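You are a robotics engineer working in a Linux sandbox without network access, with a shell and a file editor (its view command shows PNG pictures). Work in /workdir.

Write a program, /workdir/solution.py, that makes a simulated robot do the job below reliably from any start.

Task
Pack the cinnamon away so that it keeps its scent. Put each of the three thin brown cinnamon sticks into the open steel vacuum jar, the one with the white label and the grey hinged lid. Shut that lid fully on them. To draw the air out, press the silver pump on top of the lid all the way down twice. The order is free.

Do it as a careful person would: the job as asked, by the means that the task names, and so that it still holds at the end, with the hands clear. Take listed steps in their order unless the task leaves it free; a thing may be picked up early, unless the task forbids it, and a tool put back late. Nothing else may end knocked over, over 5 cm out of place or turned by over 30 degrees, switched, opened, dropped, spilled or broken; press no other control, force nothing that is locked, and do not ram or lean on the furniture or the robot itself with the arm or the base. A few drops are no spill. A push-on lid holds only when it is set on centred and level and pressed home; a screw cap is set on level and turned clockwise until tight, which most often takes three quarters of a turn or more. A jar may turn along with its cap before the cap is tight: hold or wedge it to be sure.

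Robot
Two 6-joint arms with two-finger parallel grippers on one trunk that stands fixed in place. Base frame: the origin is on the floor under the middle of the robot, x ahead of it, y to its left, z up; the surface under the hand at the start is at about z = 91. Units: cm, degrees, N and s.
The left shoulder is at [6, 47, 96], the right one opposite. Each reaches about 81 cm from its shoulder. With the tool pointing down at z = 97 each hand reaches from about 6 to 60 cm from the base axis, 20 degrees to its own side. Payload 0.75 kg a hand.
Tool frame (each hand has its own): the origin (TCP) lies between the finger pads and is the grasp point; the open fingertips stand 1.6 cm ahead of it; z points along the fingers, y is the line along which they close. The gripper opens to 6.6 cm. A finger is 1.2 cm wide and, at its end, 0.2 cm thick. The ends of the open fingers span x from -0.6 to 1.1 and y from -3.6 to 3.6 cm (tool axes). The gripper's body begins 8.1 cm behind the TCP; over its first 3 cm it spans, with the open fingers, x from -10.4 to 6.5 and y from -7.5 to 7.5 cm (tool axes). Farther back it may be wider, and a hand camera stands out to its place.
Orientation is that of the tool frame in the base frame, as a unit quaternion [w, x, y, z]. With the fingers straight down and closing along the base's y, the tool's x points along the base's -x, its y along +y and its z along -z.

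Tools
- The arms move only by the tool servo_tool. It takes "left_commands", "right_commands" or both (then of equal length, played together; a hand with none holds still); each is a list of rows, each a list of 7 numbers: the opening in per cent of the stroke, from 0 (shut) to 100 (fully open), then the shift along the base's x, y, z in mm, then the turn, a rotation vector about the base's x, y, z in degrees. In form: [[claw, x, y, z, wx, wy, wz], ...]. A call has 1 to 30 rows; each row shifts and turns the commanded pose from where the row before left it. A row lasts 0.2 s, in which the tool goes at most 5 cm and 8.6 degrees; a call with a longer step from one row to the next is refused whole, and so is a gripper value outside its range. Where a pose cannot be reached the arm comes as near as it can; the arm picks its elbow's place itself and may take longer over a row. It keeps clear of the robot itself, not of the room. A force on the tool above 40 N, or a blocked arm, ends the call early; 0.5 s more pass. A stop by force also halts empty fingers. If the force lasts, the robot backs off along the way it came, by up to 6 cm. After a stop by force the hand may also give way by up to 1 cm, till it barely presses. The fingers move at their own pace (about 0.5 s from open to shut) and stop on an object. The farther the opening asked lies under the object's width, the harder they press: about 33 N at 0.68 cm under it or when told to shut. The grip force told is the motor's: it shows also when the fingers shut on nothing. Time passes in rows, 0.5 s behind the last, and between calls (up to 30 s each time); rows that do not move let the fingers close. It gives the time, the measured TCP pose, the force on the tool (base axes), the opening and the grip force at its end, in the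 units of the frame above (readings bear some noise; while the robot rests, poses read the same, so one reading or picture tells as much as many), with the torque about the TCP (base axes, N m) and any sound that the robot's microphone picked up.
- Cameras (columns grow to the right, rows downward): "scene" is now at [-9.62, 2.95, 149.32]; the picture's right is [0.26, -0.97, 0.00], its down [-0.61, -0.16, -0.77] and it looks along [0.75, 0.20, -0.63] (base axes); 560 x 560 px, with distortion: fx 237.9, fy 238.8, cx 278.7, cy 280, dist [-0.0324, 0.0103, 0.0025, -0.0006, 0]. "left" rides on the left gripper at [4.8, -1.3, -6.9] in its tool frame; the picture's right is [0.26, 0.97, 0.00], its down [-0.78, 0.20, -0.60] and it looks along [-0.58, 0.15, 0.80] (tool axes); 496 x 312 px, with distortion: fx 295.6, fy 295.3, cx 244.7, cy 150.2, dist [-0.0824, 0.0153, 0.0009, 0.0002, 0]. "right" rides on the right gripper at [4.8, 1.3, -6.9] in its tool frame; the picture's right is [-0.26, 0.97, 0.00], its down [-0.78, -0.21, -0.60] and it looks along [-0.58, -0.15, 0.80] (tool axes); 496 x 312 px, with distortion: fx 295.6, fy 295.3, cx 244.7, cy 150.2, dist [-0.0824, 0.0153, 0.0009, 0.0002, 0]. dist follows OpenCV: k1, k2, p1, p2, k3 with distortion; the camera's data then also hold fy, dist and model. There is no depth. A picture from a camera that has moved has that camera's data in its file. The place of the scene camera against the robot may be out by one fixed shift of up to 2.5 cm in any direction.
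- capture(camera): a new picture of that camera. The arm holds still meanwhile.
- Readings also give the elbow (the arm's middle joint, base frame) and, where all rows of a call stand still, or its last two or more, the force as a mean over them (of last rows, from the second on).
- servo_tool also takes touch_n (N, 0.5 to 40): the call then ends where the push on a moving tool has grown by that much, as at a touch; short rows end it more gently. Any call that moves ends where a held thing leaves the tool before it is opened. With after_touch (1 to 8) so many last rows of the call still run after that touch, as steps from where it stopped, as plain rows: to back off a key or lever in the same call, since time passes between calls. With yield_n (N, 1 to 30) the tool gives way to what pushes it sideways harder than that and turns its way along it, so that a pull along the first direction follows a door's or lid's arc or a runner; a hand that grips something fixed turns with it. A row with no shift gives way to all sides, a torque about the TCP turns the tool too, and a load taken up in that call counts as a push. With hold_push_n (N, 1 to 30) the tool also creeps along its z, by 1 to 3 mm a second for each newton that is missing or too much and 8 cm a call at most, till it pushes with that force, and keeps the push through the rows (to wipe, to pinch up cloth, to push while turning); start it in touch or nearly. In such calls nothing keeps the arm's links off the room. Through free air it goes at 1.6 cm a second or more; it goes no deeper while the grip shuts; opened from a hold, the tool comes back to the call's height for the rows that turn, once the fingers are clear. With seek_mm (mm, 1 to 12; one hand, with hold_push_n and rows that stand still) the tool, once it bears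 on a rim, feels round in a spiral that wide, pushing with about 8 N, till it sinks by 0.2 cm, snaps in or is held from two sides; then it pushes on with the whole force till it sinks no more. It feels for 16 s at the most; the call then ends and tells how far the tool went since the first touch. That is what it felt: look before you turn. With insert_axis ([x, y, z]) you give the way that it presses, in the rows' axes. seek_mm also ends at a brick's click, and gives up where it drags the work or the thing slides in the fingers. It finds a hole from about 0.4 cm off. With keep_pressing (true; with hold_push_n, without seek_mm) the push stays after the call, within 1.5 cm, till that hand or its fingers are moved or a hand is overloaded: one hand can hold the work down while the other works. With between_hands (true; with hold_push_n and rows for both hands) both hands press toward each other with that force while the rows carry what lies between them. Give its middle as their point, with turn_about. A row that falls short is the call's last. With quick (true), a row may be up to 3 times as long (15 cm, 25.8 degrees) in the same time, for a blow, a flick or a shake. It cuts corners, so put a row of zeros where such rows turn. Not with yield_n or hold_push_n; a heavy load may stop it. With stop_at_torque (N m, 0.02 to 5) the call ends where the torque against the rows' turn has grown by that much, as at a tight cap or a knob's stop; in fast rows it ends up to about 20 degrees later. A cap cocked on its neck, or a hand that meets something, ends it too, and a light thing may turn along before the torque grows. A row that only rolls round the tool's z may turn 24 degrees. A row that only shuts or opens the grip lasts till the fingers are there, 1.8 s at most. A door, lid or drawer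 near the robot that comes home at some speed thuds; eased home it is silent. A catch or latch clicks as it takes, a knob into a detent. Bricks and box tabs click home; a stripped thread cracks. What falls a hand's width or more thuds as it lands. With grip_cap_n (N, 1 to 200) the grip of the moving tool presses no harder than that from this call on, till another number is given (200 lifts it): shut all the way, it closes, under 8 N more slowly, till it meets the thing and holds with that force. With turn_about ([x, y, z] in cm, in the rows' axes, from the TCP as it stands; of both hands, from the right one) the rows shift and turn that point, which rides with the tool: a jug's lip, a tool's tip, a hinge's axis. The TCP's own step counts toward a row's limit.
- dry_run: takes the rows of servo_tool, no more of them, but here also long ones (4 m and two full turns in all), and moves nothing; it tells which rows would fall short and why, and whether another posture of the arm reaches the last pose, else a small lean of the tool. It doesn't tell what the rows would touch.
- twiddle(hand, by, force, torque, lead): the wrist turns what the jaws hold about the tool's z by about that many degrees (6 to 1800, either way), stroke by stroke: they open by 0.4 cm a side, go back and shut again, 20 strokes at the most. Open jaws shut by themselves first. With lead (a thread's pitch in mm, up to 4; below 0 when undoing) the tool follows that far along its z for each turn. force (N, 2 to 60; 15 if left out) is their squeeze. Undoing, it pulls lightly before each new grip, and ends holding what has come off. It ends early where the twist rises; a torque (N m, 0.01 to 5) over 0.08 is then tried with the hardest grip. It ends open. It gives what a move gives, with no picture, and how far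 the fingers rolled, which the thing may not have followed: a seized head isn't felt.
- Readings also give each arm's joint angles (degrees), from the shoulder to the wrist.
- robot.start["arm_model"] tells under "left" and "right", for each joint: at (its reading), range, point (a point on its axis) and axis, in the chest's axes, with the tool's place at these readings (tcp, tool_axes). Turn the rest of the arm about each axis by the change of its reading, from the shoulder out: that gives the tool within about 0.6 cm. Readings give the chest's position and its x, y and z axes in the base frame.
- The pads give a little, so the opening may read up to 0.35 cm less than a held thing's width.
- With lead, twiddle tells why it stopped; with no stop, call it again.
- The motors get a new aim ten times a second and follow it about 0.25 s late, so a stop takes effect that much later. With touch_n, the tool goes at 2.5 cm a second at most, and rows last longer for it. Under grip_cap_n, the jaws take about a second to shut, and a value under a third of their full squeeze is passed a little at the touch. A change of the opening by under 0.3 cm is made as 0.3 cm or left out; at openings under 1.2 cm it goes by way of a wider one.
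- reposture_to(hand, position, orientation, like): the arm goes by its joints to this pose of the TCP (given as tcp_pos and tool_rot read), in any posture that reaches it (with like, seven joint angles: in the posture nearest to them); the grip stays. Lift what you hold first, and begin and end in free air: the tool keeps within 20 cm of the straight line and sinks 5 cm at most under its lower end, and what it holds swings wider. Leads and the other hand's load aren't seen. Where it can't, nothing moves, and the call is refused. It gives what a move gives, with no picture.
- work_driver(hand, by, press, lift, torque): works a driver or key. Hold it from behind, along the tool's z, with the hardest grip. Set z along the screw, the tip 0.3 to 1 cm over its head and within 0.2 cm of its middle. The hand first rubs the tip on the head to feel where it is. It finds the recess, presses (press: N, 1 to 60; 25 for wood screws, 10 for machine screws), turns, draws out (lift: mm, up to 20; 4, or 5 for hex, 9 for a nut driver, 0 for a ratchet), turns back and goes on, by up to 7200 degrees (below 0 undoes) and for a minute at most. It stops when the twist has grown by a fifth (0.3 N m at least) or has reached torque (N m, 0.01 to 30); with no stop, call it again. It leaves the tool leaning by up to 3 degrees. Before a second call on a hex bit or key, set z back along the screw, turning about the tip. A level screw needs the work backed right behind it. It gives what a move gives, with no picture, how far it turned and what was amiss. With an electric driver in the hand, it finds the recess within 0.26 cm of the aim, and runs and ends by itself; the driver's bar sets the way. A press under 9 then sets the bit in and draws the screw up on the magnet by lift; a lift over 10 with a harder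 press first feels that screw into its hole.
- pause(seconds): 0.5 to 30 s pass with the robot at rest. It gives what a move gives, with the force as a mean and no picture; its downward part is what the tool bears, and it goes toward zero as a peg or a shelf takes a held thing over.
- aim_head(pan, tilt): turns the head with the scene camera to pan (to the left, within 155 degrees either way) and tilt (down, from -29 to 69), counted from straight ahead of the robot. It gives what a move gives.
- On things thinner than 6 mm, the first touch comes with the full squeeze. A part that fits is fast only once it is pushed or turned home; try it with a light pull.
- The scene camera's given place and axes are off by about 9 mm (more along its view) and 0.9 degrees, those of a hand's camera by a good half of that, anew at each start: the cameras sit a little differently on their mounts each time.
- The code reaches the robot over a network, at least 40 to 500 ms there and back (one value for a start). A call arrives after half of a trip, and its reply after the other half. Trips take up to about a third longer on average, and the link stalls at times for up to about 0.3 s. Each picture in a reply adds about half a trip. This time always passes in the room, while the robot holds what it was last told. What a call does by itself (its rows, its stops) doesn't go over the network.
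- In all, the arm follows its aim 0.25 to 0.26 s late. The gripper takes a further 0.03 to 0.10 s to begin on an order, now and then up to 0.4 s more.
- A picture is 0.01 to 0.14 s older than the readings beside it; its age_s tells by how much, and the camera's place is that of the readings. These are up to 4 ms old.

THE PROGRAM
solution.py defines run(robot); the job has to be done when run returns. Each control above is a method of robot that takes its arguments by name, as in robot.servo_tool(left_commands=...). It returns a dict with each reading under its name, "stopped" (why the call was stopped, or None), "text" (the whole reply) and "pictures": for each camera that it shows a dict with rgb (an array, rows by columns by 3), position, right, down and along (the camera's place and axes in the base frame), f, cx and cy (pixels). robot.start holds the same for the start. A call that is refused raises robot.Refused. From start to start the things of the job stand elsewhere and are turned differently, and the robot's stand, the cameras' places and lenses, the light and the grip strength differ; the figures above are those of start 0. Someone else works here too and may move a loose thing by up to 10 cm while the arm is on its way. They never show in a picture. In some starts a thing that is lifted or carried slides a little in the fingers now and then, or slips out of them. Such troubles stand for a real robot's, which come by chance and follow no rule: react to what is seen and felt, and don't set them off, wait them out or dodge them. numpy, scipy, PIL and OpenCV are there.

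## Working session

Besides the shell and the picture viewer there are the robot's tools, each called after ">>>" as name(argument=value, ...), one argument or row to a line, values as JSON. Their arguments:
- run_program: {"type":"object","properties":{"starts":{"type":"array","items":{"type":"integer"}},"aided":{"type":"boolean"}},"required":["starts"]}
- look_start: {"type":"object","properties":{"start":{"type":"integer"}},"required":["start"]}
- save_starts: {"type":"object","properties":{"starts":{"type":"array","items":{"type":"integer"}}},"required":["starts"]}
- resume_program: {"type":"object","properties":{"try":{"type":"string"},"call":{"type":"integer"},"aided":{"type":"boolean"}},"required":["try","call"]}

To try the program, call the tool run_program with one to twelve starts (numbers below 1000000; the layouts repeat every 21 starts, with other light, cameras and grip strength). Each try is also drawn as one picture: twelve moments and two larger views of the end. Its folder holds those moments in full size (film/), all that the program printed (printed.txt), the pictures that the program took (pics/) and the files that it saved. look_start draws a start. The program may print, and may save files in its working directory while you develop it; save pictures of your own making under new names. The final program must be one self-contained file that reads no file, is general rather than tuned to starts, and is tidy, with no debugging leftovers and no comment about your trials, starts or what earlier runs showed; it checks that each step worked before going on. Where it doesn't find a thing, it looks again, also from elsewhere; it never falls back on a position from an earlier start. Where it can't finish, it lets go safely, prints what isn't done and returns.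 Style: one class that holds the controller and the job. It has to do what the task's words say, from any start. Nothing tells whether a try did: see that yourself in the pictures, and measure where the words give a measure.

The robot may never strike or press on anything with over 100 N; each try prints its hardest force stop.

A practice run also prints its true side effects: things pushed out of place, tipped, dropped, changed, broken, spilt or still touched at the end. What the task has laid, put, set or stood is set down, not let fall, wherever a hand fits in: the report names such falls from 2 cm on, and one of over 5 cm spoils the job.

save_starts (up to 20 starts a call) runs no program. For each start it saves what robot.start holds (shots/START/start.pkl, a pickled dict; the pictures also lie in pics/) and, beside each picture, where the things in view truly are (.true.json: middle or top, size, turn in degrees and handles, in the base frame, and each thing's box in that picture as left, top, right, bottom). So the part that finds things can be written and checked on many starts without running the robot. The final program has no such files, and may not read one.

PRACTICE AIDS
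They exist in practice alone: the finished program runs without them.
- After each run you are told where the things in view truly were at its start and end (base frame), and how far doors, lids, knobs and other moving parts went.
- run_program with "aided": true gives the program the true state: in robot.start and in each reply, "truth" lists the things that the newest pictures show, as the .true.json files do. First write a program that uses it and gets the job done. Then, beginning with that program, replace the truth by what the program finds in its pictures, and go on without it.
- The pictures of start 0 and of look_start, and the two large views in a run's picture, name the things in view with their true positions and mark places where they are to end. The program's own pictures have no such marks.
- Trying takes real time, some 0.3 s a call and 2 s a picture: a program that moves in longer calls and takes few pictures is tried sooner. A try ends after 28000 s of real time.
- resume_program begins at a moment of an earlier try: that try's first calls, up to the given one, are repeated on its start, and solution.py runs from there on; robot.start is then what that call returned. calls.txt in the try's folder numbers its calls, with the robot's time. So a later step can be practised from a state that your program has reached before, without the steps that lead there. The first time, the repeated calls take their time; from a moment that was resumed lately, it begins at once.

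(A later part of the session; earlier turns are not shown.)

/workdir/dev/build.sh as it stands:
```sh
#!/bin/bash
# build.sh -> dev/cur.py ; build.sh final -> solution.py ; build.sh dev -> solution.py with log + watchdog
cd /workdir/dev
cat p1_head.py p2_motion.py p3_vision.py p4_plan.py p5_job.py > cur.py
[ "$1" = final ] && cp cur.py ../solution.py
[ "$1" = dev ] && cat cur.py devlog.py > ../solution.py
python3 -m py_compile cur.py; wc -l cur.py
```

```bash
cd /workdir; dev/build.sh dev; (OMP_NUM_THREADS=1 timeout 550 python3 dev/sim.py 1 21 0 > /tmp/a.txt 2>&1 &)
```

```text
1144 cur.py
```

>>> run_program(
  starts=[0,7,12],
  aided=true,
)

```text
start 0: the program ran to its end; ended at 194 s after 111 calls; force stops 0; side effects: none; picture: runs/009_start0/film.png
truly, at the start (base frame, cm): cinnamon stick middle [46.1, 19.4, 91.4], turned -30.0 degrees; vacuum jar middle [37.1, 4.5, 97.5], turned -87.0 degrees; cinnamon stick middle [46.7, 34.4, 91.4], turned -54.0 degrees; cinnamon stick middle [42.7, -14.6, 91.4], turned -4.0 degrees; vacuum jar lid middle [46.2, 4.9, 109.6], turned to 110.0 degrees (shut 0.0, open 110.0); bread slice middle [38.3, -43.5, 92.9]; sponge middle [38.0, 40.0, 92.5]; bread board middle [38.5, -37.0, 91.6], turned 90.0 degrees; bread slice middle [38.3, -30.5, 92.9]; toaster browning dial middle [51.2, -43.0, 94.8], turned to 100.0 degrees (shut 0.0, open 250.0); toaster cancel button middle [51.5, -37.0, 94.8], slid to -0.0 (shut 0.0, open 0.2); toaster lever middle [62.1, -40.0, 103.6], slid to -0.0 (shut 0.0, open 7.6); toaster middle [65.2, -40.0, 100.5], turned -90.0 degrees; plate drawer middle [50.3, -46.1, 76.6], slid to 0.0 (shut 0.0, open 39.0)
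truly, at the end (base frame, cm): vacuum jar middle [36.9, 4.4, 97.5], turned -88.0 degrees; vacuum jar lid middle [36.8, 4.4, 105.0], turned to -0.0 degrees (shut 0.0, open 110.0); vacuum jar pump middle [36.9, 4.4, 108.6], slid to -0.0 (shut 0.0, open 2.0); bread slice middle [38.3, -43.5, 92.9]; sponge middle [38.0, 40.0, 92.5]; bread board middle [38.5, -37.0, 91.6], turned 90.0 degrees; bread slice middle [38.3, -30.5, 92.9]; toaster browning dial middle [51.2, -43.0, 94.8], turned to 100.0 degrees (shut 0.0, open 250.0); toaster cancel button middle [51.5, -37.0, 94.8], slid to -0.0 (shut 0.0, open 0.2); toaster lever middle [62.1, -40.0, 103.6], slid to -0.0 (shut 0.0, open 7.6); toaster middle [65.2, -40.0, 100.5], turned -90.0 degrees; plate drawer middle [50.3, -46.1, 76.6], slid to 0.0 (shut 0.0, open 39.0)
truly, parts that move: vacuum jar lid turns from 0 (shut) to 110 (open) degrees: 110 at the start, -0 to 110 on the way, -0 at the end; toaster browning dial turns from 0 (shut) to 250 (open) degrees: 100 at the start, 100 to 100 on the way, 100 at the end; toaster cancel button slides from 0 (shut) to 2 (open) mm: -0 at the start, -0 to -0 on the way, -0 at the end; toaster lever slides from 0 (shut) to 76 (open) mm: -0 at the start, -0 to -0 on the way, -0 at the end; plate drawer slides from 0 (shut) to 390 (open) mm: 0 at the start, 0 to 0 on the way, 0 at the end; sandwich press switch turns from -7 (shut) to 7 (open) degrees: -7 at the start, -7 to -7 on the way, -7 at the end; sandwich press plate turns from 0 (shut) to 100 (open) degrees: -0 at the start, -0 to -0 on the way, -0 at the end; dishwasher program dial turns from 0 (shut) to 240 (open) degrees: 0 at the start, 0 to 0 on the way, 0 at the end
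end: packed 3 strokes 2 t 193.8 pics 36

start 7: the program ran to its end; ended at 219 s after 116 calls; force stops 0; side effects: none; picture: runs/009_start7/film.png
truly, at the start (base frame, cm): cinnamon stick middle [45.7, 22.8, 91.4], turned -87.0 degrees; vacuum jar middle [40.3, -0.8, 97.5], turned 6.0 degrees; cinnamon stick middle [46.9, 15.1, 91.4], turned 28.0 degrees; cinnamon stick middle [37.9, -17.4, 91.4], turned -28.0 degrees; vacuum jar lid middle [39.4, 8.3, 109.6], turned to 110.0 degrees (shut 0.0, open 110.0); vacuum jar pump middle [39.0, 11.6, 108.3], slid to -0.0 (shut 0.0, open 2.0); bread slice middle [38.3, -48.5, 92.9]; bread board middle [38.5, -42.0, 91.6], turned 90.0 degrees; bread slice middle [38.3, -35.5, 92.9]; sponge middle [38.0, 35.0, 92.5]; toaster browning dial middle [51.2, -48.0, 94.8], turned to 100.0 degrees (shut 0.0, open 250.0); toaster cancel button middle [51.5, -42.0, 94.8], slid to -0.0 (shut 0.0, open 0.2); toaster lever middle [62.1, -45.0, 103.6], slid to -0.0 (shut 0.0, open 7.6); toaster middle [65.2, -45.0, 100.5], turned -90.0 degrees; spray bottle middle [43.0, 84.0, 104.5], turned -150.0 degrees; spray bottle trigger middle [46.2, 85.8, 113.5], turned to -0.0 degrees (shut 0.0, open 20.0)
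truly, at the end (base frame, cm): vacuum jar middle [40.3, -0.8, 97.5], turned 5.0 degrees; cinnamon stick middle [40.6, 0.2, 91.9], turned -63.0 degrees; vacuum jar lid middle [40.3, -0.9, 105.0], turned to -0.0 degrees (shut 0.0, open 110.0); vacuum jar pump middle [40.3, -0.8, 108.6], slid to -0.0 (shut 0.0, open 2.0); bread slice middle [38.3, -48.5, 92.9]; bread board middle [38.5, -42.0, 91.6], turned 90.0 degrees; bread slice middle [38.3, -35.5, 92.9]; sponge middle [38.0, 35.0, 92.5]; toaster browning dial middle [51.2, -48.0, 94.8], turned to 100.0 degrees (shut 0.0, open 250.0); toaster cancel button middle [51.5, -42.0, 94.8], slid to -0.0 (shut 0.0, open 0.2); toaster lever middle [62.1, -45.0, 103.6], slid to -0.0 (shut 0.0, open 7.6); toaster middle [65.2, -45.0, 100.5], turned -90.0 degrees; spray bottle trigger middle [46.2, 85.8, 113.5], turned to -0.0 degrees (shut 0.0, open 20.0); spray bottle middle [43.0, 84.0, 104.5], turned -150.0 degrees; bread bin lid middle [69.8, 61.0, 104.8], turned to -0.0 degrees (shut 0.0, open 98.0); plate drawer middle [50.3, -51.1, 76.6], slid to 0.0 (shut 0.0, open 39.0)
truly, parts that move: vacuum jar lid turns from 0 (shut) to 110 (open) degrees: 110 at the start, -0 to 110 on the way, -0 at the end; vacuum jar pump slides from 0 (shut) to 20 (open) mm: -0 at the start, -0 to 20 on the way, -0 at the end; toaster browning dial turns from 0 (shut) to 250 (open) degrees: 100 at the start, 100 to 100 on the way, 100 at the end; toaster cancel button slides from 0 (shut) to 2 (open) mm: -0 at the start, -0 to -0 on the way, -0 at the end; toaster lever slides from 0 (shut) to 76 (open) mm: -0 at the start, -0 to -0 on the way, -0 at the end; spray bottle trigger turns from 0 (shut) to 20 (open) degrees: -0 at the start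, -0 to -0 on the way, -0 at the end; sandwich press plate turns from 0 (shut) to 100 (open) degrees: -0 at the start, -0 to -0 on the way, -0 at the end; dishwasher program dial turns from 0 (shut) to 240 (open) degrees: 0 at the start, 0 to 0 on the way, 0 at the end
end: packed 3 strokes 2 t 218.6 pics 36

start 12: the program ran to its end; ended at 250 s after 140 calls; force stops 2, the hardest at 40 N; side effects: none; picture: runs/009_start12/film.png
truly, at the start (base frame, cm): cinnamon stick middle [42.4, 9.4, 91.4], turned 53.0 degrees; vacuum jar middle [37.1, -7.3, 97.5], turned -120.0 degrees; cinnamon stick middle [33.4, 27.9, 91.4], turned -102.0 degrees; vacuum jar lid middle [44.9, -11.9, 109.6], turned to 110.0 degrees (shut 0.0, open 110.0); bread slice middle [38.3, -43.5, 92.9]; sponge middle [38.0, 40.0, 92.5]; bread board middle [38.5, -37.0, 91.6], turned 90.0 degrees; bread slice middle [38.3, -30.5, 92.9]; toaster browning dial middle [51.2, -43.0, 94.8], turned to 100.0 degrees (shut 0.0, open 250.0); toaster cancel button middle [51.5, -37.0, 94.8], slid to -0.0 (shut 0.0, open 0.2); toaster lever middle [62.1, -40.0, 103.6], slid to -0.0 (shut 0.0, open 7.6); toaster middle [65.2, -40.0, 100.5], turned -90.0 degrees; plate drawer middle [50.3, -46.1, 76.6], slid to 0.0 (shut 0.0, open 39.0)
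truly, at the end (base frame, cm): cinnamon stick middle [34.2, -8.8, 91.9], turned -148.0 degrees; vacuum jar middle [37.0, -7.2, 97.5], turned -121.0 degrees; cinnamon stick middle [38.8, -8.6, 91.9], turned -58.0 degrees; vacuum jar lid middle [36.9, -7.1, 105.0], turned to -0.0 degrees (shut 0.0, open 110.0); vacuum jar pump middle [37.0, -7.2, 108.6], slid to -0.0 (shut 0.0, open 2.0); bread slice middle [38.3, -43.5, 92.9]; sponge middle [38.0, 40.0, 92.5]; bread board middle [38.5, -37.0, 91.6], turned 90.0 degrees; bread slice middle [38.3, -30.5, 92.9]; toaster browning dial middle [51.2, -43.0, 94.8], turned to 100.0 degrees (shut 0.0, open 250.0); toaster cancel button middle [51.5, -37.0, 94.8], slid to -0.0 (shut 0.0, open 0.2); toaster lever middle [62.1, -40.0, 103.6], slid to -0.0 (shut 0.0, open 7.6); toaster middle [65.2, -40.0, 100.5], turned -90.0 degrees; plate drawer middle [50.3, -46.1, 76.6], slid to 0.0 (shut 0.0, open 39.0)
truly, parts that move: vacuum jar lid turns from 0 (shut) to 110 (open) degrees: 110 at the start, -0 to 110 on the way, -0 at the end; toaster browning dial turns from 0 (shut) to 250 (open) degrees: 100 at the start, 100 to 100 on the way, 100 at the end; toaster cancel button slides from 0 (shut) to 2 (open) mm: -0 at the start, -0 to -0 on the way, -0 at the end; toaster lever slides from 0 (shut) to 76 (open) mm: -0 at the start, -0 to -0 on the way, -0 at the end; plate drawer slides from 0 (shut) to 390 (open) mm: 0 at the start, 0 to 0 on the way, 0 at the end; sandwich press plate turns from 0 (shut) to 100 (open) degrees: -0 at the start, -0 to -0 on the way, -0 at the end; dishwasher program dial turns from 0 (shut) to 240 (open) degrees: 0 at the start, 0 to 0 on the way, 0 at the end; sandwich press switch turns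 from -7 (shut) to 7 (open) degrees: -7 at the start, -7 to -7 on the way, -7 at the end
Setback: stopped in row 1 (left hand): the force on the tool passed its limit at 40 N (the readings are from after the stop); the commanded pose is now the measured one
Setback: stopped in row 1 (left hand): the force on the tool passed its limit at 40 N (the readings are from after the stop); the commanded pose is now the measured one
end: packed 3 strokes 2 t 250.2 pics 43
```

```bash
cd /workdir; cat /tmp/a.txt; grep -v "grip \|plan_grasp\|^ *\[" runs/009_start12/log.txt | cut -c1-210 | grep -v track_jar | head -230
```

```text
1 inside 3 lid 0.0 strokes 2 minc 1.41 t 163 calls 76 cpu 18
2 inside 3 lid 0.0 strokes 2 minc 1.29 t 168 calls 74 cpu 15
3 inside 3 lid 0.0 strokes 2 minc 1.31 t 160 calls 72 cpu 16
4 inside 3 lid 0.0 strokes 2 minc 1.30 t 160 calls 76 cpu 17
5 inside 3 lid 0.0 strokes 2 minc 1.32 t 174 calls 77 cpu 19
6 inside 3 lid 0.0 strokes 2 minc 1.36 t 164 calls 71 cpu 15
7 inside 3 lid 0.0 strokes 2 minc 1.28 t 174 calls 78 cpu 14
8 inside 3 lid 0.0 strokes 2 minc 1.20 t 173 calls 77 cpu 11
9 inside 3 lid 0.0 strokes 2 minc 1.37 t 163 calls 71 cpu 15
Setback: there is no free way for the arm
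Setback: there is no free way for the arm
10 inside 3 lid 0.0 strokes 2 minc 1.46 t 166 calls 75 cpu 15
11 inside 3 lid 0.0 strokes 2 minc 1.30 t 155 calls 73 cpu 13
Setback: there is no free way for the arm
12 inside 3 lid 0.0 strokes 2 minc 1.18 t 176 calls 81 cpu 13
13 inside 3 lid 0.0 strokes 2 minc 1.11 t 168 calls 78 cpu 11
Setback: there is no free way for the arm
14 inside 3 lid 0.0 strokes 2 minc 1.37 t 166 calls 74 cpu 15
15 inside 3 lid 0.0 strokes 2 minc 1.34 t 173 calls 76 cpu 14
16 inside 3 lid 0.0 strokes 2 minc 1.39 t 158 calls 73 cpu 12
17 inside 3 lid 0.0 strokes 2 minc 1.38 t 164 calls 72 cpu 15
18 inside 3 lid 0.0 strokes 2 minc 1.33 t 161 calls 75 cpu 14
19 inside 3 lid 0.0 strokes 2 minc 1.16 t 173 calls 77 cpu 16
20 inside 3 lid 0.0 strokes 2 minc 1.32 t 170 calls 72 cpu 14
> calibrate t=0
  > survey t=0
    TRUE jar [37.1, -7.3] 330.0
    measure_lid <scene#0> -> None 110.0
    search_jar <scene#0> -> True jar [ 37.55  -7.29 328.13] cam [-0.15  0.04  1.02 -0.47 -0.08 -0.  ] L [-0. -0. -0. -0. -0. -0.] R [-0. -0. -0. -0. -0. -0.]
    measure_lid <scene#0> -> None 110.0
  <survey -> <scene#0> 
  plan_look left [ 37.55  -7.29 102.  ] -> <left cost 0.8 [-40.7  37.6 111.6  26. ]> 
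  > travel left [ 60.19   9.77  67.6  -12.79  67.17 -90.88] 7.00 t=0
    follow left [[ 60.19   9.77  67.6  -12.79  67.17 -90.88]] -> None tip [ 36.18   3.67 114.06] err [-0.07  0.05 -0.03] F [-7.3, 16.8, -10.5] w 6.6 t 6.5
  calibrate_mount <left#1> -> True 
  > check_jar left t=6
    TRUE jar [37.1, -7.3] 330.0
    follow_jar <scene#2> -> True jar [ 37.6   -7.35 328.19] cam [-0.16  0.05  1.09 -0.55 -0.07  0.01] L [-0. -0. -0. -0. -0. -0.] R [-0. -0. -0. -0. -0. -0.]
    follow_jar <left#3> -> True jar [ 37.39  -6.39 328.17] cam [-0.37  0.8   1.11 -0.44 -0.05  0.15] L [ 0.22  0.19  0.1  -2.27  0.34 -1.23] R [-0. -0. -0. -0. -0. -0.]
  <check_jar -> True 
  plan_look left [ 37.39  -6.39 102.  ] -> <left cost 0.7 [-77.2  35.7 -76.9  25.9]> 
  > travel left [60.26  9.15 68.   10.5  68.69 59.15] 3.50 t=6
    follow left [[60.26  9.15 68.   10.5  68.69 59.15]] -> None tip [ 28.28   0.01 113.45] err [-0.02 -0.02 -0.32] F [4.3, -5.5, -2.5] w 6.6 t 13.7
  > check_jar left t=14
    TRUE jar [37.1, -7.3] 330.0
    follow_jar <scene#4> -> True jar [ 37.4   -6.39 328.21] cam [-0.38  0.85  1.15 -0.49 -0.05  0.16] L [ 0.22  0.19  0.1  -2.28  0.34 -1.2 ] R [-0. -0. -0. -0. -0. -0.]
    follow_jar <left#5> -> True jar [ 36.69  -6.73 329.07] cam [-1.03  0.43  1.18 -0.69  0.03  0.45] L [ 1.34  0.23  0.2  -3.29  0.83  0.99] R [-0. -0. -0. -0. -0. -0.]
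  <check_jar -> True 
  > survey t=14
    > travel left [  1.44 -19.07  91.    -3.39 109.73   1.09] t=14
      follow left [[  1.44 -19.07  91.    -3.39 109.73   1.09]] -> None tip [ 29.84  47.41 114.3 ] err [ 0.37 -0.19  0.2 ] F [12.5, -1.6, 9.5] w 6.6 t 18.7
    TRUE jar [37.1, -7.3] 330.0
    follow_jar <scene#6> -> True jar [ 36.69  -6.74 329.07] cam [-1.04  0.45  1.2  -0.72  0.04  0.46] L [ 1.34  0.23  0.2  -3.29  0.83  0.99] R [-0. -0. -0. -0. -0. -0.]
    measure_lid <scene#6> -> None 110.0
  <survey -> <scene#6> 
  plan_look right [ 36.69  -6.74 102.  ] -> <right cost 0.1 [72.5 16.1 40.  25.8]> 
  > travel right [53.87  2.25 69.1   5.11 93.33 22.31] 7.00 t=19
    follow right [[53.87  2.25 69.1   5.11 93.33 22.31]] -> None tip [ 28.53 -12.73 114.76] err [-0.01 -0.04  0.21] F [-7.4, -12.2, -10.4] w 6.6 t 22.8
  calibrate_mount <right#7> -> True 
  > check_jar right t=23
    TRUE jar [37.1, -7.3] 330.0
    follow_jar <scene#8> -> True jar [ 36.69  -6.74 329.08] cam [-1.05  0.47  1.22 -0.74  0.05  0.46] L [ 1.33  0.23  0.2  -3.29  0.83  0.99] R [-0. -0. -0. -0. -0. -0.]
    follow_jar <right#9> -> True jar [ 36.15  -7.18 328.75] cam [-1.54  0.2   1.24 -0.72  0.08  0.23] L [ 2.    0.31  0.17 -3.36  0.7   1.23] R [ 1.17  0.3   0.13 -1.6   0.96 -0.03]
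  <check_jar -> True 
  plan_look right [ 36.15  -7.18 102.  ] -> <right cost 0.1 [ 39.7  12.9 -40.   26.1]> 
  > travel right [ 53.36   1.65  69.02  -3.06  96.75 -27.  ] 3.50 t=23
    follow right [[ 53.36   1.65  69.02  -3.06  96.75 -27.  ]] -> None tip [ 30.68 -15.66 114.78] err [0.03 0.34 0.11] F [8.2, 11.9, 8.1] w 6.6 t 26.8
  > check_jar right t=27
    TRUE jar [37.1, -7.3] 330.0
    follow_jar <scene#10> -> True jar [ 36.15  -7.18 328.76] cam [-1.54  0.22  1.26 -0.73  0.09  0.23] L [ 2.    0.31  0.17 -3.36  0.7   1.24] R [ 1.16  0.3   0.13 -1.6   0.96 -0.05]
    follow_jar <right#11> -> True jar [ 36.23  -7.18 328.96] cam [-1.47  0.16  1.25 -0.76  0.09  0.32] L [ 1.96  0.34  0.15 -3.4   0.66  1.34] R [ 1.11  0.35  0.14 -1.46  0.98  0.16]
  <check_jar -> True 
<calibrate -> True 
> pack_stick t=27
  > survey t=27
    > travel right [  1.11 -18.85  90.84  -1.46 109.98   0.26] t=27
      follow right [[  1.11 -18.85  90.84  -1.46 109.98   0.26]] -> None tip [ 29.38 -47.   113.74] err [-0.1   0.06 -0.33] F [11.6, 0.9, 8.0] w 6.6 t 30.7
    TRUE jar [37.1, -7.3] 330.0
    follow_jar <scene#12> -> True jar [ 36.23  -7.19 328.96] cam [-1.47  0.18  1.26 -0.79  0.1   0.32] L [ 1.96  0.34  0.15 -3.4   0.65  1.34] R [ 1.1   0.35  0.14 -1.46  0.98  0.15]
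    measure_lid <scene#12> -> None 110.0
  <survey -> <scene#12> 
  find_sticks <scene#12> -> [[ 32.36  28.05 169.74   0.97] [ 41.36   9.51 143.81   0.91]] 
  > pick <left cost 0.0 [0.2 0.2 0.1 0.  0.2]> t=31
    > travel left [  35.86   -4.46  113.24    0.12   70.94 -154.38] t=36
      follow left [[  35.86   -4.46  113.24    0.12   70.94 -154.38]] -> None tip [32.05 28.48 95.25] err [-0.28  0.41  0.1 ] F [1.4, -1.1, 7.2] w 3.0 t 41.5
    > check_jar t=42
      TRUE jar [37.1, -7.3] 330.0
      follow_jar <scene#13> -> True jar [ 36.23  -7.18 328.96] cam [-1.47  0.19  1.27 -0.8   0.1   0.32] L [ 1.96  0.34  0.15 -3.4   0.65  1.34] R [ 1.1   0.35  0.14 -1.46  0.98  0.15]
    <check_jar -> False 
    find_sticks <left#14> 0.50 -> [[ 33.18  27.88 166.69   0.55]] 
    follow left arr(3, 6) -> None tip [33.13 27.75 93.18] err [-0.05 -0.13  0.03] F [1.3, -0.8, 6.7] w 3.0 t 44.2
    > press left [32.89 27.95 92.45] arr(3, 3) 0.40 4 t=44
      follow left arr(3, 6) -> None tip [33.09 27.73 90.88] err [-0.08 -0.15  0.03] F [2.1, -3.0, 13.5] w 3.02 t 45.6
      follow left [[  35.29    0.94  116.62    0.05   62.82 -158.  ]] -> None tip [33.06 27.71 90.86] err [-0.11 -0.17  0.41] F [2.4, -4.8, 23.2] w 3.02 t 46.4
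    <press -> True 
    TEXT stops so far: 1, the hardest at 40 N
    TEXT stopped in row 1 (left hand): the force on the tool passed its limit at 40 N (the readings are from after the stop); the commanded pose is now the measured one
    ! grip: stopped in row 1 (left hand): the force on the tool passed its limit at 40 N (the readings are from after the stop); the commanded pose is now the measured one
  ! pick: stopped in row 1 (left hand): the force on the tool passed its limit at 40 N (the readings are from after the stop); the commanded pose is now the measured one
! pack_stick: stopped in row 1 (left hand): the force on the tool passed its limit at 40 N (the readings are from after the stop); the commanded pose is now the measured one
> pack_stick t=47
  > survey t=47
    > travel left [  2.06 -18.96  90.95  -3.5  109.55   1.44] t=47
      TEXT stops so far: 1, the hardest at 40 N
      follow left [[  2.06 -18.96  90.95  -3.5  109.55   1.44]] -> None tip [ 30.16  47.42 114.49] err [0.56 0.04 0.41] F [1.6, -0.6, -9.3] w 0.88 t 53.1
    TEXT heard: thud
    TEXT stops so far: 1, the hardest at 40 N
    TRUE jar [37.1, -7.3] 330.0
    follow_jar <scene#15> -> True jar [ 36.23  -7.18 328.96] cam [-1.47  0.2   1.28 -0.81  0.1   0.32] L [ 1.96  0.34  0.15 -3.4   0.65  1.35] R [ 1.1   0.35  0.14 -1.46  0.98  0.15]
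    measure_lid <scene#15> -> None 110.0
  <survey -> <scene#15> 
  find_sticks <scene#15> -> [[ 41.3    9.47 142.55   0.88] [29.93 47.93 15.74  0.92]] 
  > pick <left cost 0.0 [0.9 0.1 0.1 0.  0. ]> t=54
    TEXT stops so far: 1, the hardest at 40 N
    > travel left [ -2.57 -18.34 127.11   0.18  72.17  13.23] t=58
      TEXT stops so far: 1, the hardest at 40 N
      follow left [[ -2.57 -18.34 127.11   0.18  72.17  13.23]] -> None tip [29.53 47.74 95.39] err [-0.47 -0.21  0.24] F [13.5, -0.3, 2.5] w 2.98 t 59.5
    > check_jar t=60
      TRUE jar [37.1, -7.3] 330.0
      follow_jar <scene#16> -> True jar [ 36.23  -7.18 328.96] cam [-1.48  0.21  1.29 -0.82  0.11  0.32] L [ 1.96  0.34  0.15 -3.4   0.65  1.35] R [ 1.1   0.35  0.14 -1.46  0.98  0.14]
    <check_jar -> False 
    find_sticks <left#17> 0.50 -> [[30.68 47.39 13.57  0.84]] 
    TEXT stops so far: 1, the hardest at 40 N
    follow left arr(3, 6) -> None tip [30.37 47.44 93.09] err [-0.31  0.04 -0.06] F [1.1, 2.1, 7.5] w 2.98 t 62.3
    TEXT stops so far: 1, the hardest at 40 N
    follow left [ -1.43 -15.99 129.1    0.45  67.22  12.17] -> None tip [30.72 47.51 93.06] err [ 0.04  0.11 -0.09] F [-12.5, 1.5, -3.0] w 2.98 t 63.1
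    > press left [30.97 47.46 92.45] arr(3, 3) 0.40 4 t=63
      TEXT stops so far: 1, the hardest at 40 N
      follow left arr(3, 6) -> None tip [30.71 47.32 90.96] err [ 0.05 -0.06  0.11] F [1.4, 0.2, 6.7] w 2.98 t 64.8
      TEXT stops so far: 1, the hardest at 40 N
      follow left [[ -1.4  -13.46 132.48   0.48  61.3   12.15]] -> None tip [30.73 47.32 90.82] err [ 0.06 -0.06  0.37] F [1.8, 0.4, 22.2] w 3.0 t 65.7
    <press -> True 
    TEXT stops so far: 2, the hardest at 40 N
    TEXT stopped in row 1 (left hand): the force on the tool passed its limit at 40 N (the readings are from after the stop); the commanded pose is now the measured one
    ! grip: stopped in row 1 (left hand): the force on the tool passed its limit at 40 N (the readings are from after the stop); the commanded pose is now the measured one
  ! pick: stopped in row 1 (left hand): the force on the tool passed its limit at 40 N (the readings are from after the stop); the commanded pose is now the measured one
! pack_stick: stopped in row 1 (left hand): the force on the tool passed its limit at 40 N (the readings are from after the stop); the commanded pose is now the measured one
> pack_stick t=67
  > survey t=67
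    > travel left [  2.06 -18.96  90.95  -3.5  109.55   1.45] t=67
      TEXT stops so far: 2, the hardest at 40 N
      follow left [[  2.06 -18.96  90.95  -3.5  109.55   1.45]] -> None tip [ 30.64  47.67 114.17] err [1.04 0.28 0.1 ] F [1.4, 2.2, -7.5] w 0.88 t 69.0
    TEXT heard: thud
    TEXT stops so far: 2, the hardest at 40 N
    TRUE jar [37.1, -7.3] 330.0
    follow_jar <scene#18> -> True jar [ 36.23  -7.18 328.96] cam [-1.47  0.22  1.3  -0.83  0.11  0.32] L [ 1.96  0.34  0.15 -3.4   0.65  1.35] R [ 1.1   0.35  0.14 -1.46  0.98  0.14]
    measure_lid <scene#18> -> None 110.0
  <survey -> <scene#18> 
  find_sticks <scene#18> -> [[29.73 48.    8.99  0.9 ] [ 41.29   9.55 144.6    0.87]] 
  > pick <left cost 0.0 [0.  0.1 0.  0.  0.3]> t=70
    TEXT stops so far: 2, the hardest at 40 N
    > travel left [ -2.45 -19.49 128.08  -0.06  71.46   6.6 ] t=74
      TEXT stops so far: 2, the hardest at 40 N
      follow left [[ -2.45 -19.49 128.08  -0.06  71.46   6.6 ]] -> None tip [29.15 47.75 95.38] err [-0.6  -0.25  0.23] F [13.5, -0.3, 3.1] w 2.98 t 76.0
    TEXT stops so far: 2, the hardest at 40 N
    follow left [ -2.45 -19.49 128.08  -0.06  71.46   6.6 ] -> None tip [29.61 47.93 95.11] err [-0.13 -0.07 -0.04] F [-11.1, -2.0, -3.4] w 2.98 t 76.8
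    > check_jar t=77
      TRUE jar [37.1, -7.3] 330.0
      follow_jar <scene#19> -> True jar [ 36.23  -7.18 328.97] cam [-1.47  0.23  1.3  -0.84  0.12  0.31] L [ 1.96  0.34  0.15 -3.41  0.65  1.35] R [ 1.1   0.35  0.14 -1.46  0.98  0.14]
    <check_jar -> False 
    find_sticks <left#20> 0.50 -> [[30.33 47.45  7.31  0.83]] 
    TEXT stops so far: 2, the hardest at 40 N
    follow left arr(3, 6) -> None tip [30.29 47.54 93.25] err [-0.06  0.09  0.1 ] F [1.3, 1.5, 7.4] w 2.98 t 79.4
    > press left [30.65 47.48 92.45] arr(3, 3) 0.40 4 t=79
      TEXT stops so far: 2, the hardest at 40 N
      follow left arr(3, 6) -> None tip [30.19 47.42 90.79] err [-0.16 -0.02 -0.06] F [0.9, 0.9, 12.7] w 2.98 t 80.9
      TEXT stops so far: 2, the hardest at 40 N
      follow left [[ -1.08 -14.26 133.24  -0.06  61.07   6.29]] -> None tip [30.27 47.45 90.83] err [-0.07  0.    0.38] F [1.0, 0.9, 26.0] w 3.0 t 81.7
    <press -> True 
    TEXT stops so far: 2, the hardest at 40 N
    TEXT stops so far: 2, the hardest at 40 N
    follow left arr(5, 6) -> None tip [30.41 47.46 94.96] err [ 0.06  0.01 -0.19] F [0.7, 0.4, -9.1] w 0.88 t 84.5
  > place left t=84
    plan_placing left [[ 3.82  0.    1.3 ]
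    > travel left [63.36 17.99 68.67 -8.3  47.53 12.65] t=84
      TEXT stops so far: 2, the hardest at 40 N
      follow left arr(2, 6) -> None tip [ 35.24  -5.91 109.41] err [ 0.23 -0.14  0.06] F [-9.5, 16.9, -7.3] w 0.88 t 92.1
    > check_jar left t=92
      TRUE jar [37.1, -7.3] 330.0
      follow_jar <scene#21> -> True jar [ 36.23  -7.18 328.97] cam [-1.47  0.24  1.3  -0.84  0.12  0.31] L [ 1.96  0.34  0.15 -3.41  0.65  1.36] R [ 1.1   0.35  0.14 -1.46  0.98  0.13]
      follow_jar <left#22> -> True jar [ 36.28  -7.18 328.75] cam [-1.4   0.35  1.3  -0.81  0.12  0.15] L [ 1.62  0.35  0.15 -3.08  0.58  0.62] R [ 1.1   0.37  0.13 -1.5   0.92  0.32]
    <check_jar -> True 
    plan_placing left [[ 3.82  0.    1.3 ]
    TEXT stops so far: 2, the hardest at 40 N
    follow left arr(2, 6) -> None tip [ 35.49  -6.37 107.99] err [0.01 0.01 0.12] F [2.1, -2.1, 7.8] w 0.88 t 94.3
    TEXT stops so far: 2, the hardest at 40 N
    follow left arr(6, 6) -> None tip [ 36.45  -8.2  103.43] err [-0.32  0.   -0.  ] F [1.8, -4.3, 7.2] w 0.88 t 96.3
    TEXT heard: thud
    TEXT stops so far: 2, the hardest at 40 N
    TEXT stops so far: 2, the hardest at 40 N
    follow left arr(7, 6) -> None tip [ 35.04  -5.83 109.2 ] err [-0.01 -0.06 -0.14] F [0.9, -0.8, -9.1] w 1.89 t 100.0
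<pack_stick -> False 
> pack_stick t=100
  > survey t=100
    > travel left [  1.72 -18.95  90.95  -3.18 109.48   0.72] t=100
      TEXT stops so far: 2, the hardest at 40 N
      follow left [[  1.72 -18.95  90.95  -3.18 109.48   0.72]] -> None tip [ 30.31  47.42 113.72] err [ 0.69  0.01 -0.35] F [13.5, -1.3, 9.4] w 1.89 t 104.6
    TEXT stops so far: 2, the hardest at 40 N
    TRUE jar [37.1, -7.3] 329.0
    follow_jar <scene#23> -> True jar [ 36.28  -7.18 328.75] cam [-1.4   0.36  1.31 -0.82  0.12  0.15] L [ 1.62  0.35  0.15 -3.08  0.58  0.62] R [ 1.1   0.37  0.13 -1.5   0.92  0.32]
    measure_lid <scene#23> -> None 110.0
  <survey -> <scene#23> 
  find_sticks <scene#23> -> [[ 41.44   9.5  144.17   0.95]] 
  > pick <left cost 0.0 [-6.8 -0.4  0.   0.   0.8]> t=106
    TEXT stops so far: 2, the hardest at 40 N
    > travel left [47.   27.42 68.87 -0.96 76.96 11.41] t=109
      TEXT stops so far: 2, the hardest at 40 N
      follow left [[47.   27.42 68.87 -0.96 76.96 11.41]] -> None tip [41.11 10.69 96.06] err [-0.02  0.93  0.93] F [-14.1, 14.3, -4.5] w 2.96 t 113.1
    TEXT stops so far: 2, the hardest at 40 N
    follow left [47.   27.42 68.87 -0.96 76.96 11.41] -> None tip [41.33  9.87 95.13] err [0.2  0.11 0.01] F [-14.0, 15.5, -4.2] w 2.96 t 113.9
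    > check_jar t=114
      TRUE jar [37.1, -7.3] 329.0
      follow_jar <scene#24> -> True jar [ 36.28  -7.18 328.74] cam [-1.4   0.36  1.31 -0.82  0.12  0.15] L [ 1.62  0.35  0.15 -3.08  0.58  0.62] R [ 1.1   0.37  0.13 -1.5   0.92  0.32]
    <check_jar -> False 
    find_sticks <left#25> 0.50 -> [[ 41.83   9.12 141.86   1.  ]] 
    TEXT stops so far: 2, the hardest at 40 N
    follow left arr(3, 6) -> None tip [41.61  9.27 93.09] err [-0.06 -0.   -0.04] F [3.9, -2.6, 6.3] w 2.96 t 116.7
    > press left [41.95  9.05 92.48] arr(3, 3) 0.40 4 t=117
      TEXT stops so far: 2, the hardest at 40 N
      follow left arr(3, 6) -> None tip [41.79  8.96 90.85] err [-0.09 -0.13 -0.01] F [4.4, -5.1, 12.5] w 2.98 t 118.1
      TEXT stops so far: 2, the hardest at 40 N
      follow left [[46.82 30.38 73.09 -0.76 68.62  9.05]] -> None tip [41.83  8.91 90.88] err [-0.05 -0.18  0.43] F [8.9, -9.1, 17.9] w 2.98 t 119.0
    <press -> True 
    TEXT stops so far: 2, the hardest at 40 N
    TEXT stops so far: 2, the hardest at 40 N
    follow left arr(5, 6) -> None tip [41.55  9.29 94.68] err [ 0.09 -0.16 -0.43] F [-1.3, 0.7, -9.2] w 0.92 t 122.2
  > place left t=122
    plan_placing left [[-3.15 -0.    1.78]
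    > travel left [  66.15   17.79   69.31  -20.09   50.25 -158.48] t=122
      TEXT stops so far: 2, the hardest at 40 N
      follow left arr(2, 6) -> None tip [ 35.14  -5.42 109.86] err [-0.21 -0.23  0.25] F [11.0, -22.6, 8.3] w 0.92 t 131.2
    > check_jar left t=131
      TRUE jar [37.1, -7.3] 329.0
      follow_jar <scene#26> -> True jar [ 36.28  -7.18 328.75] cam [-1.4   0.37  1.31 -0.83  0.12  0.15] L [ 1.62  0.35  0.15 -3.08  0.58  0.62] R [ 1.09  0.37  0.13 -1.5   0.92  0.32]
      follow_jar <left#27> -> True jar [ 36.4   -7.29 328.68] cam [-1.28  0.3   1.31 -0.83  0.12  0.09] L [ 1.54  0.48  0.2  -2.95  0.32  0.45] R [ 0.9   0.36  0.13 -1.48  0.95  0.22]
    <check_jar -> True 
    plan_placing left [[-3.15 -0.    1.78]
    TEXT stops so far: 2, the hardest at 40 N
    follow left arr(2, 6) -> None tip [ 35.77  -5.81 108.26] err [-0.14  0.08  0.17] F [0.9, -3.0, 7.7] w 0.92 t 133.9
    TEXT stops so far: 2, the hardest at 40 N
    follow left [  65.96   19.63   69.46  -20.79   48.39 -155.71] -> None tip [ 35.89  -5.88 108.07] err [-0.03  0.01 -0.02] F [-8.4, 15.6, -5.4] w 0.92 t 134.8
    TEXT stops so far: 2, the hardest at 40 N
    follow left arr(6, 6) -> None tip [ 37.77  -7.76 103.42] err [-0.16  0.11 -0.08] F [-9.9, 18.4, -4.3] w 0.92 t 136.8
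    TEXT stops so far: 2, the hardest at 40 N
    TEXT stops so far: 2, the hardest at 40 N
    follow left arr(8, 6) -> None tip [ 35.6   -5.21 109.32] err [ 0.35  0.02 -0.3 ] F [1.2, 0.5, -9.1] w 1.92 t 140.2
<pack_stick -> False 
> pack_stick t=140
  > survey t=140
    > travel left [  1.64 -18.82  91.    -3.05 109.22   0.55] t=140
      TEXT stops so far: 2, the hardest at 40 N
      follow left [[  1.64 -18.82  91.    -3.05 109.22   0.55]] -> None tip [ 30.56  47.65 113.58] err [ 0.81  0.25 -0.41] F [11.9, -0.8, 9.2] w 1.92 t 147.8
    TEXT stops so far: 2, the hardest at 40 N
    TRUE jar [37.1, -7.3] 329.0
```

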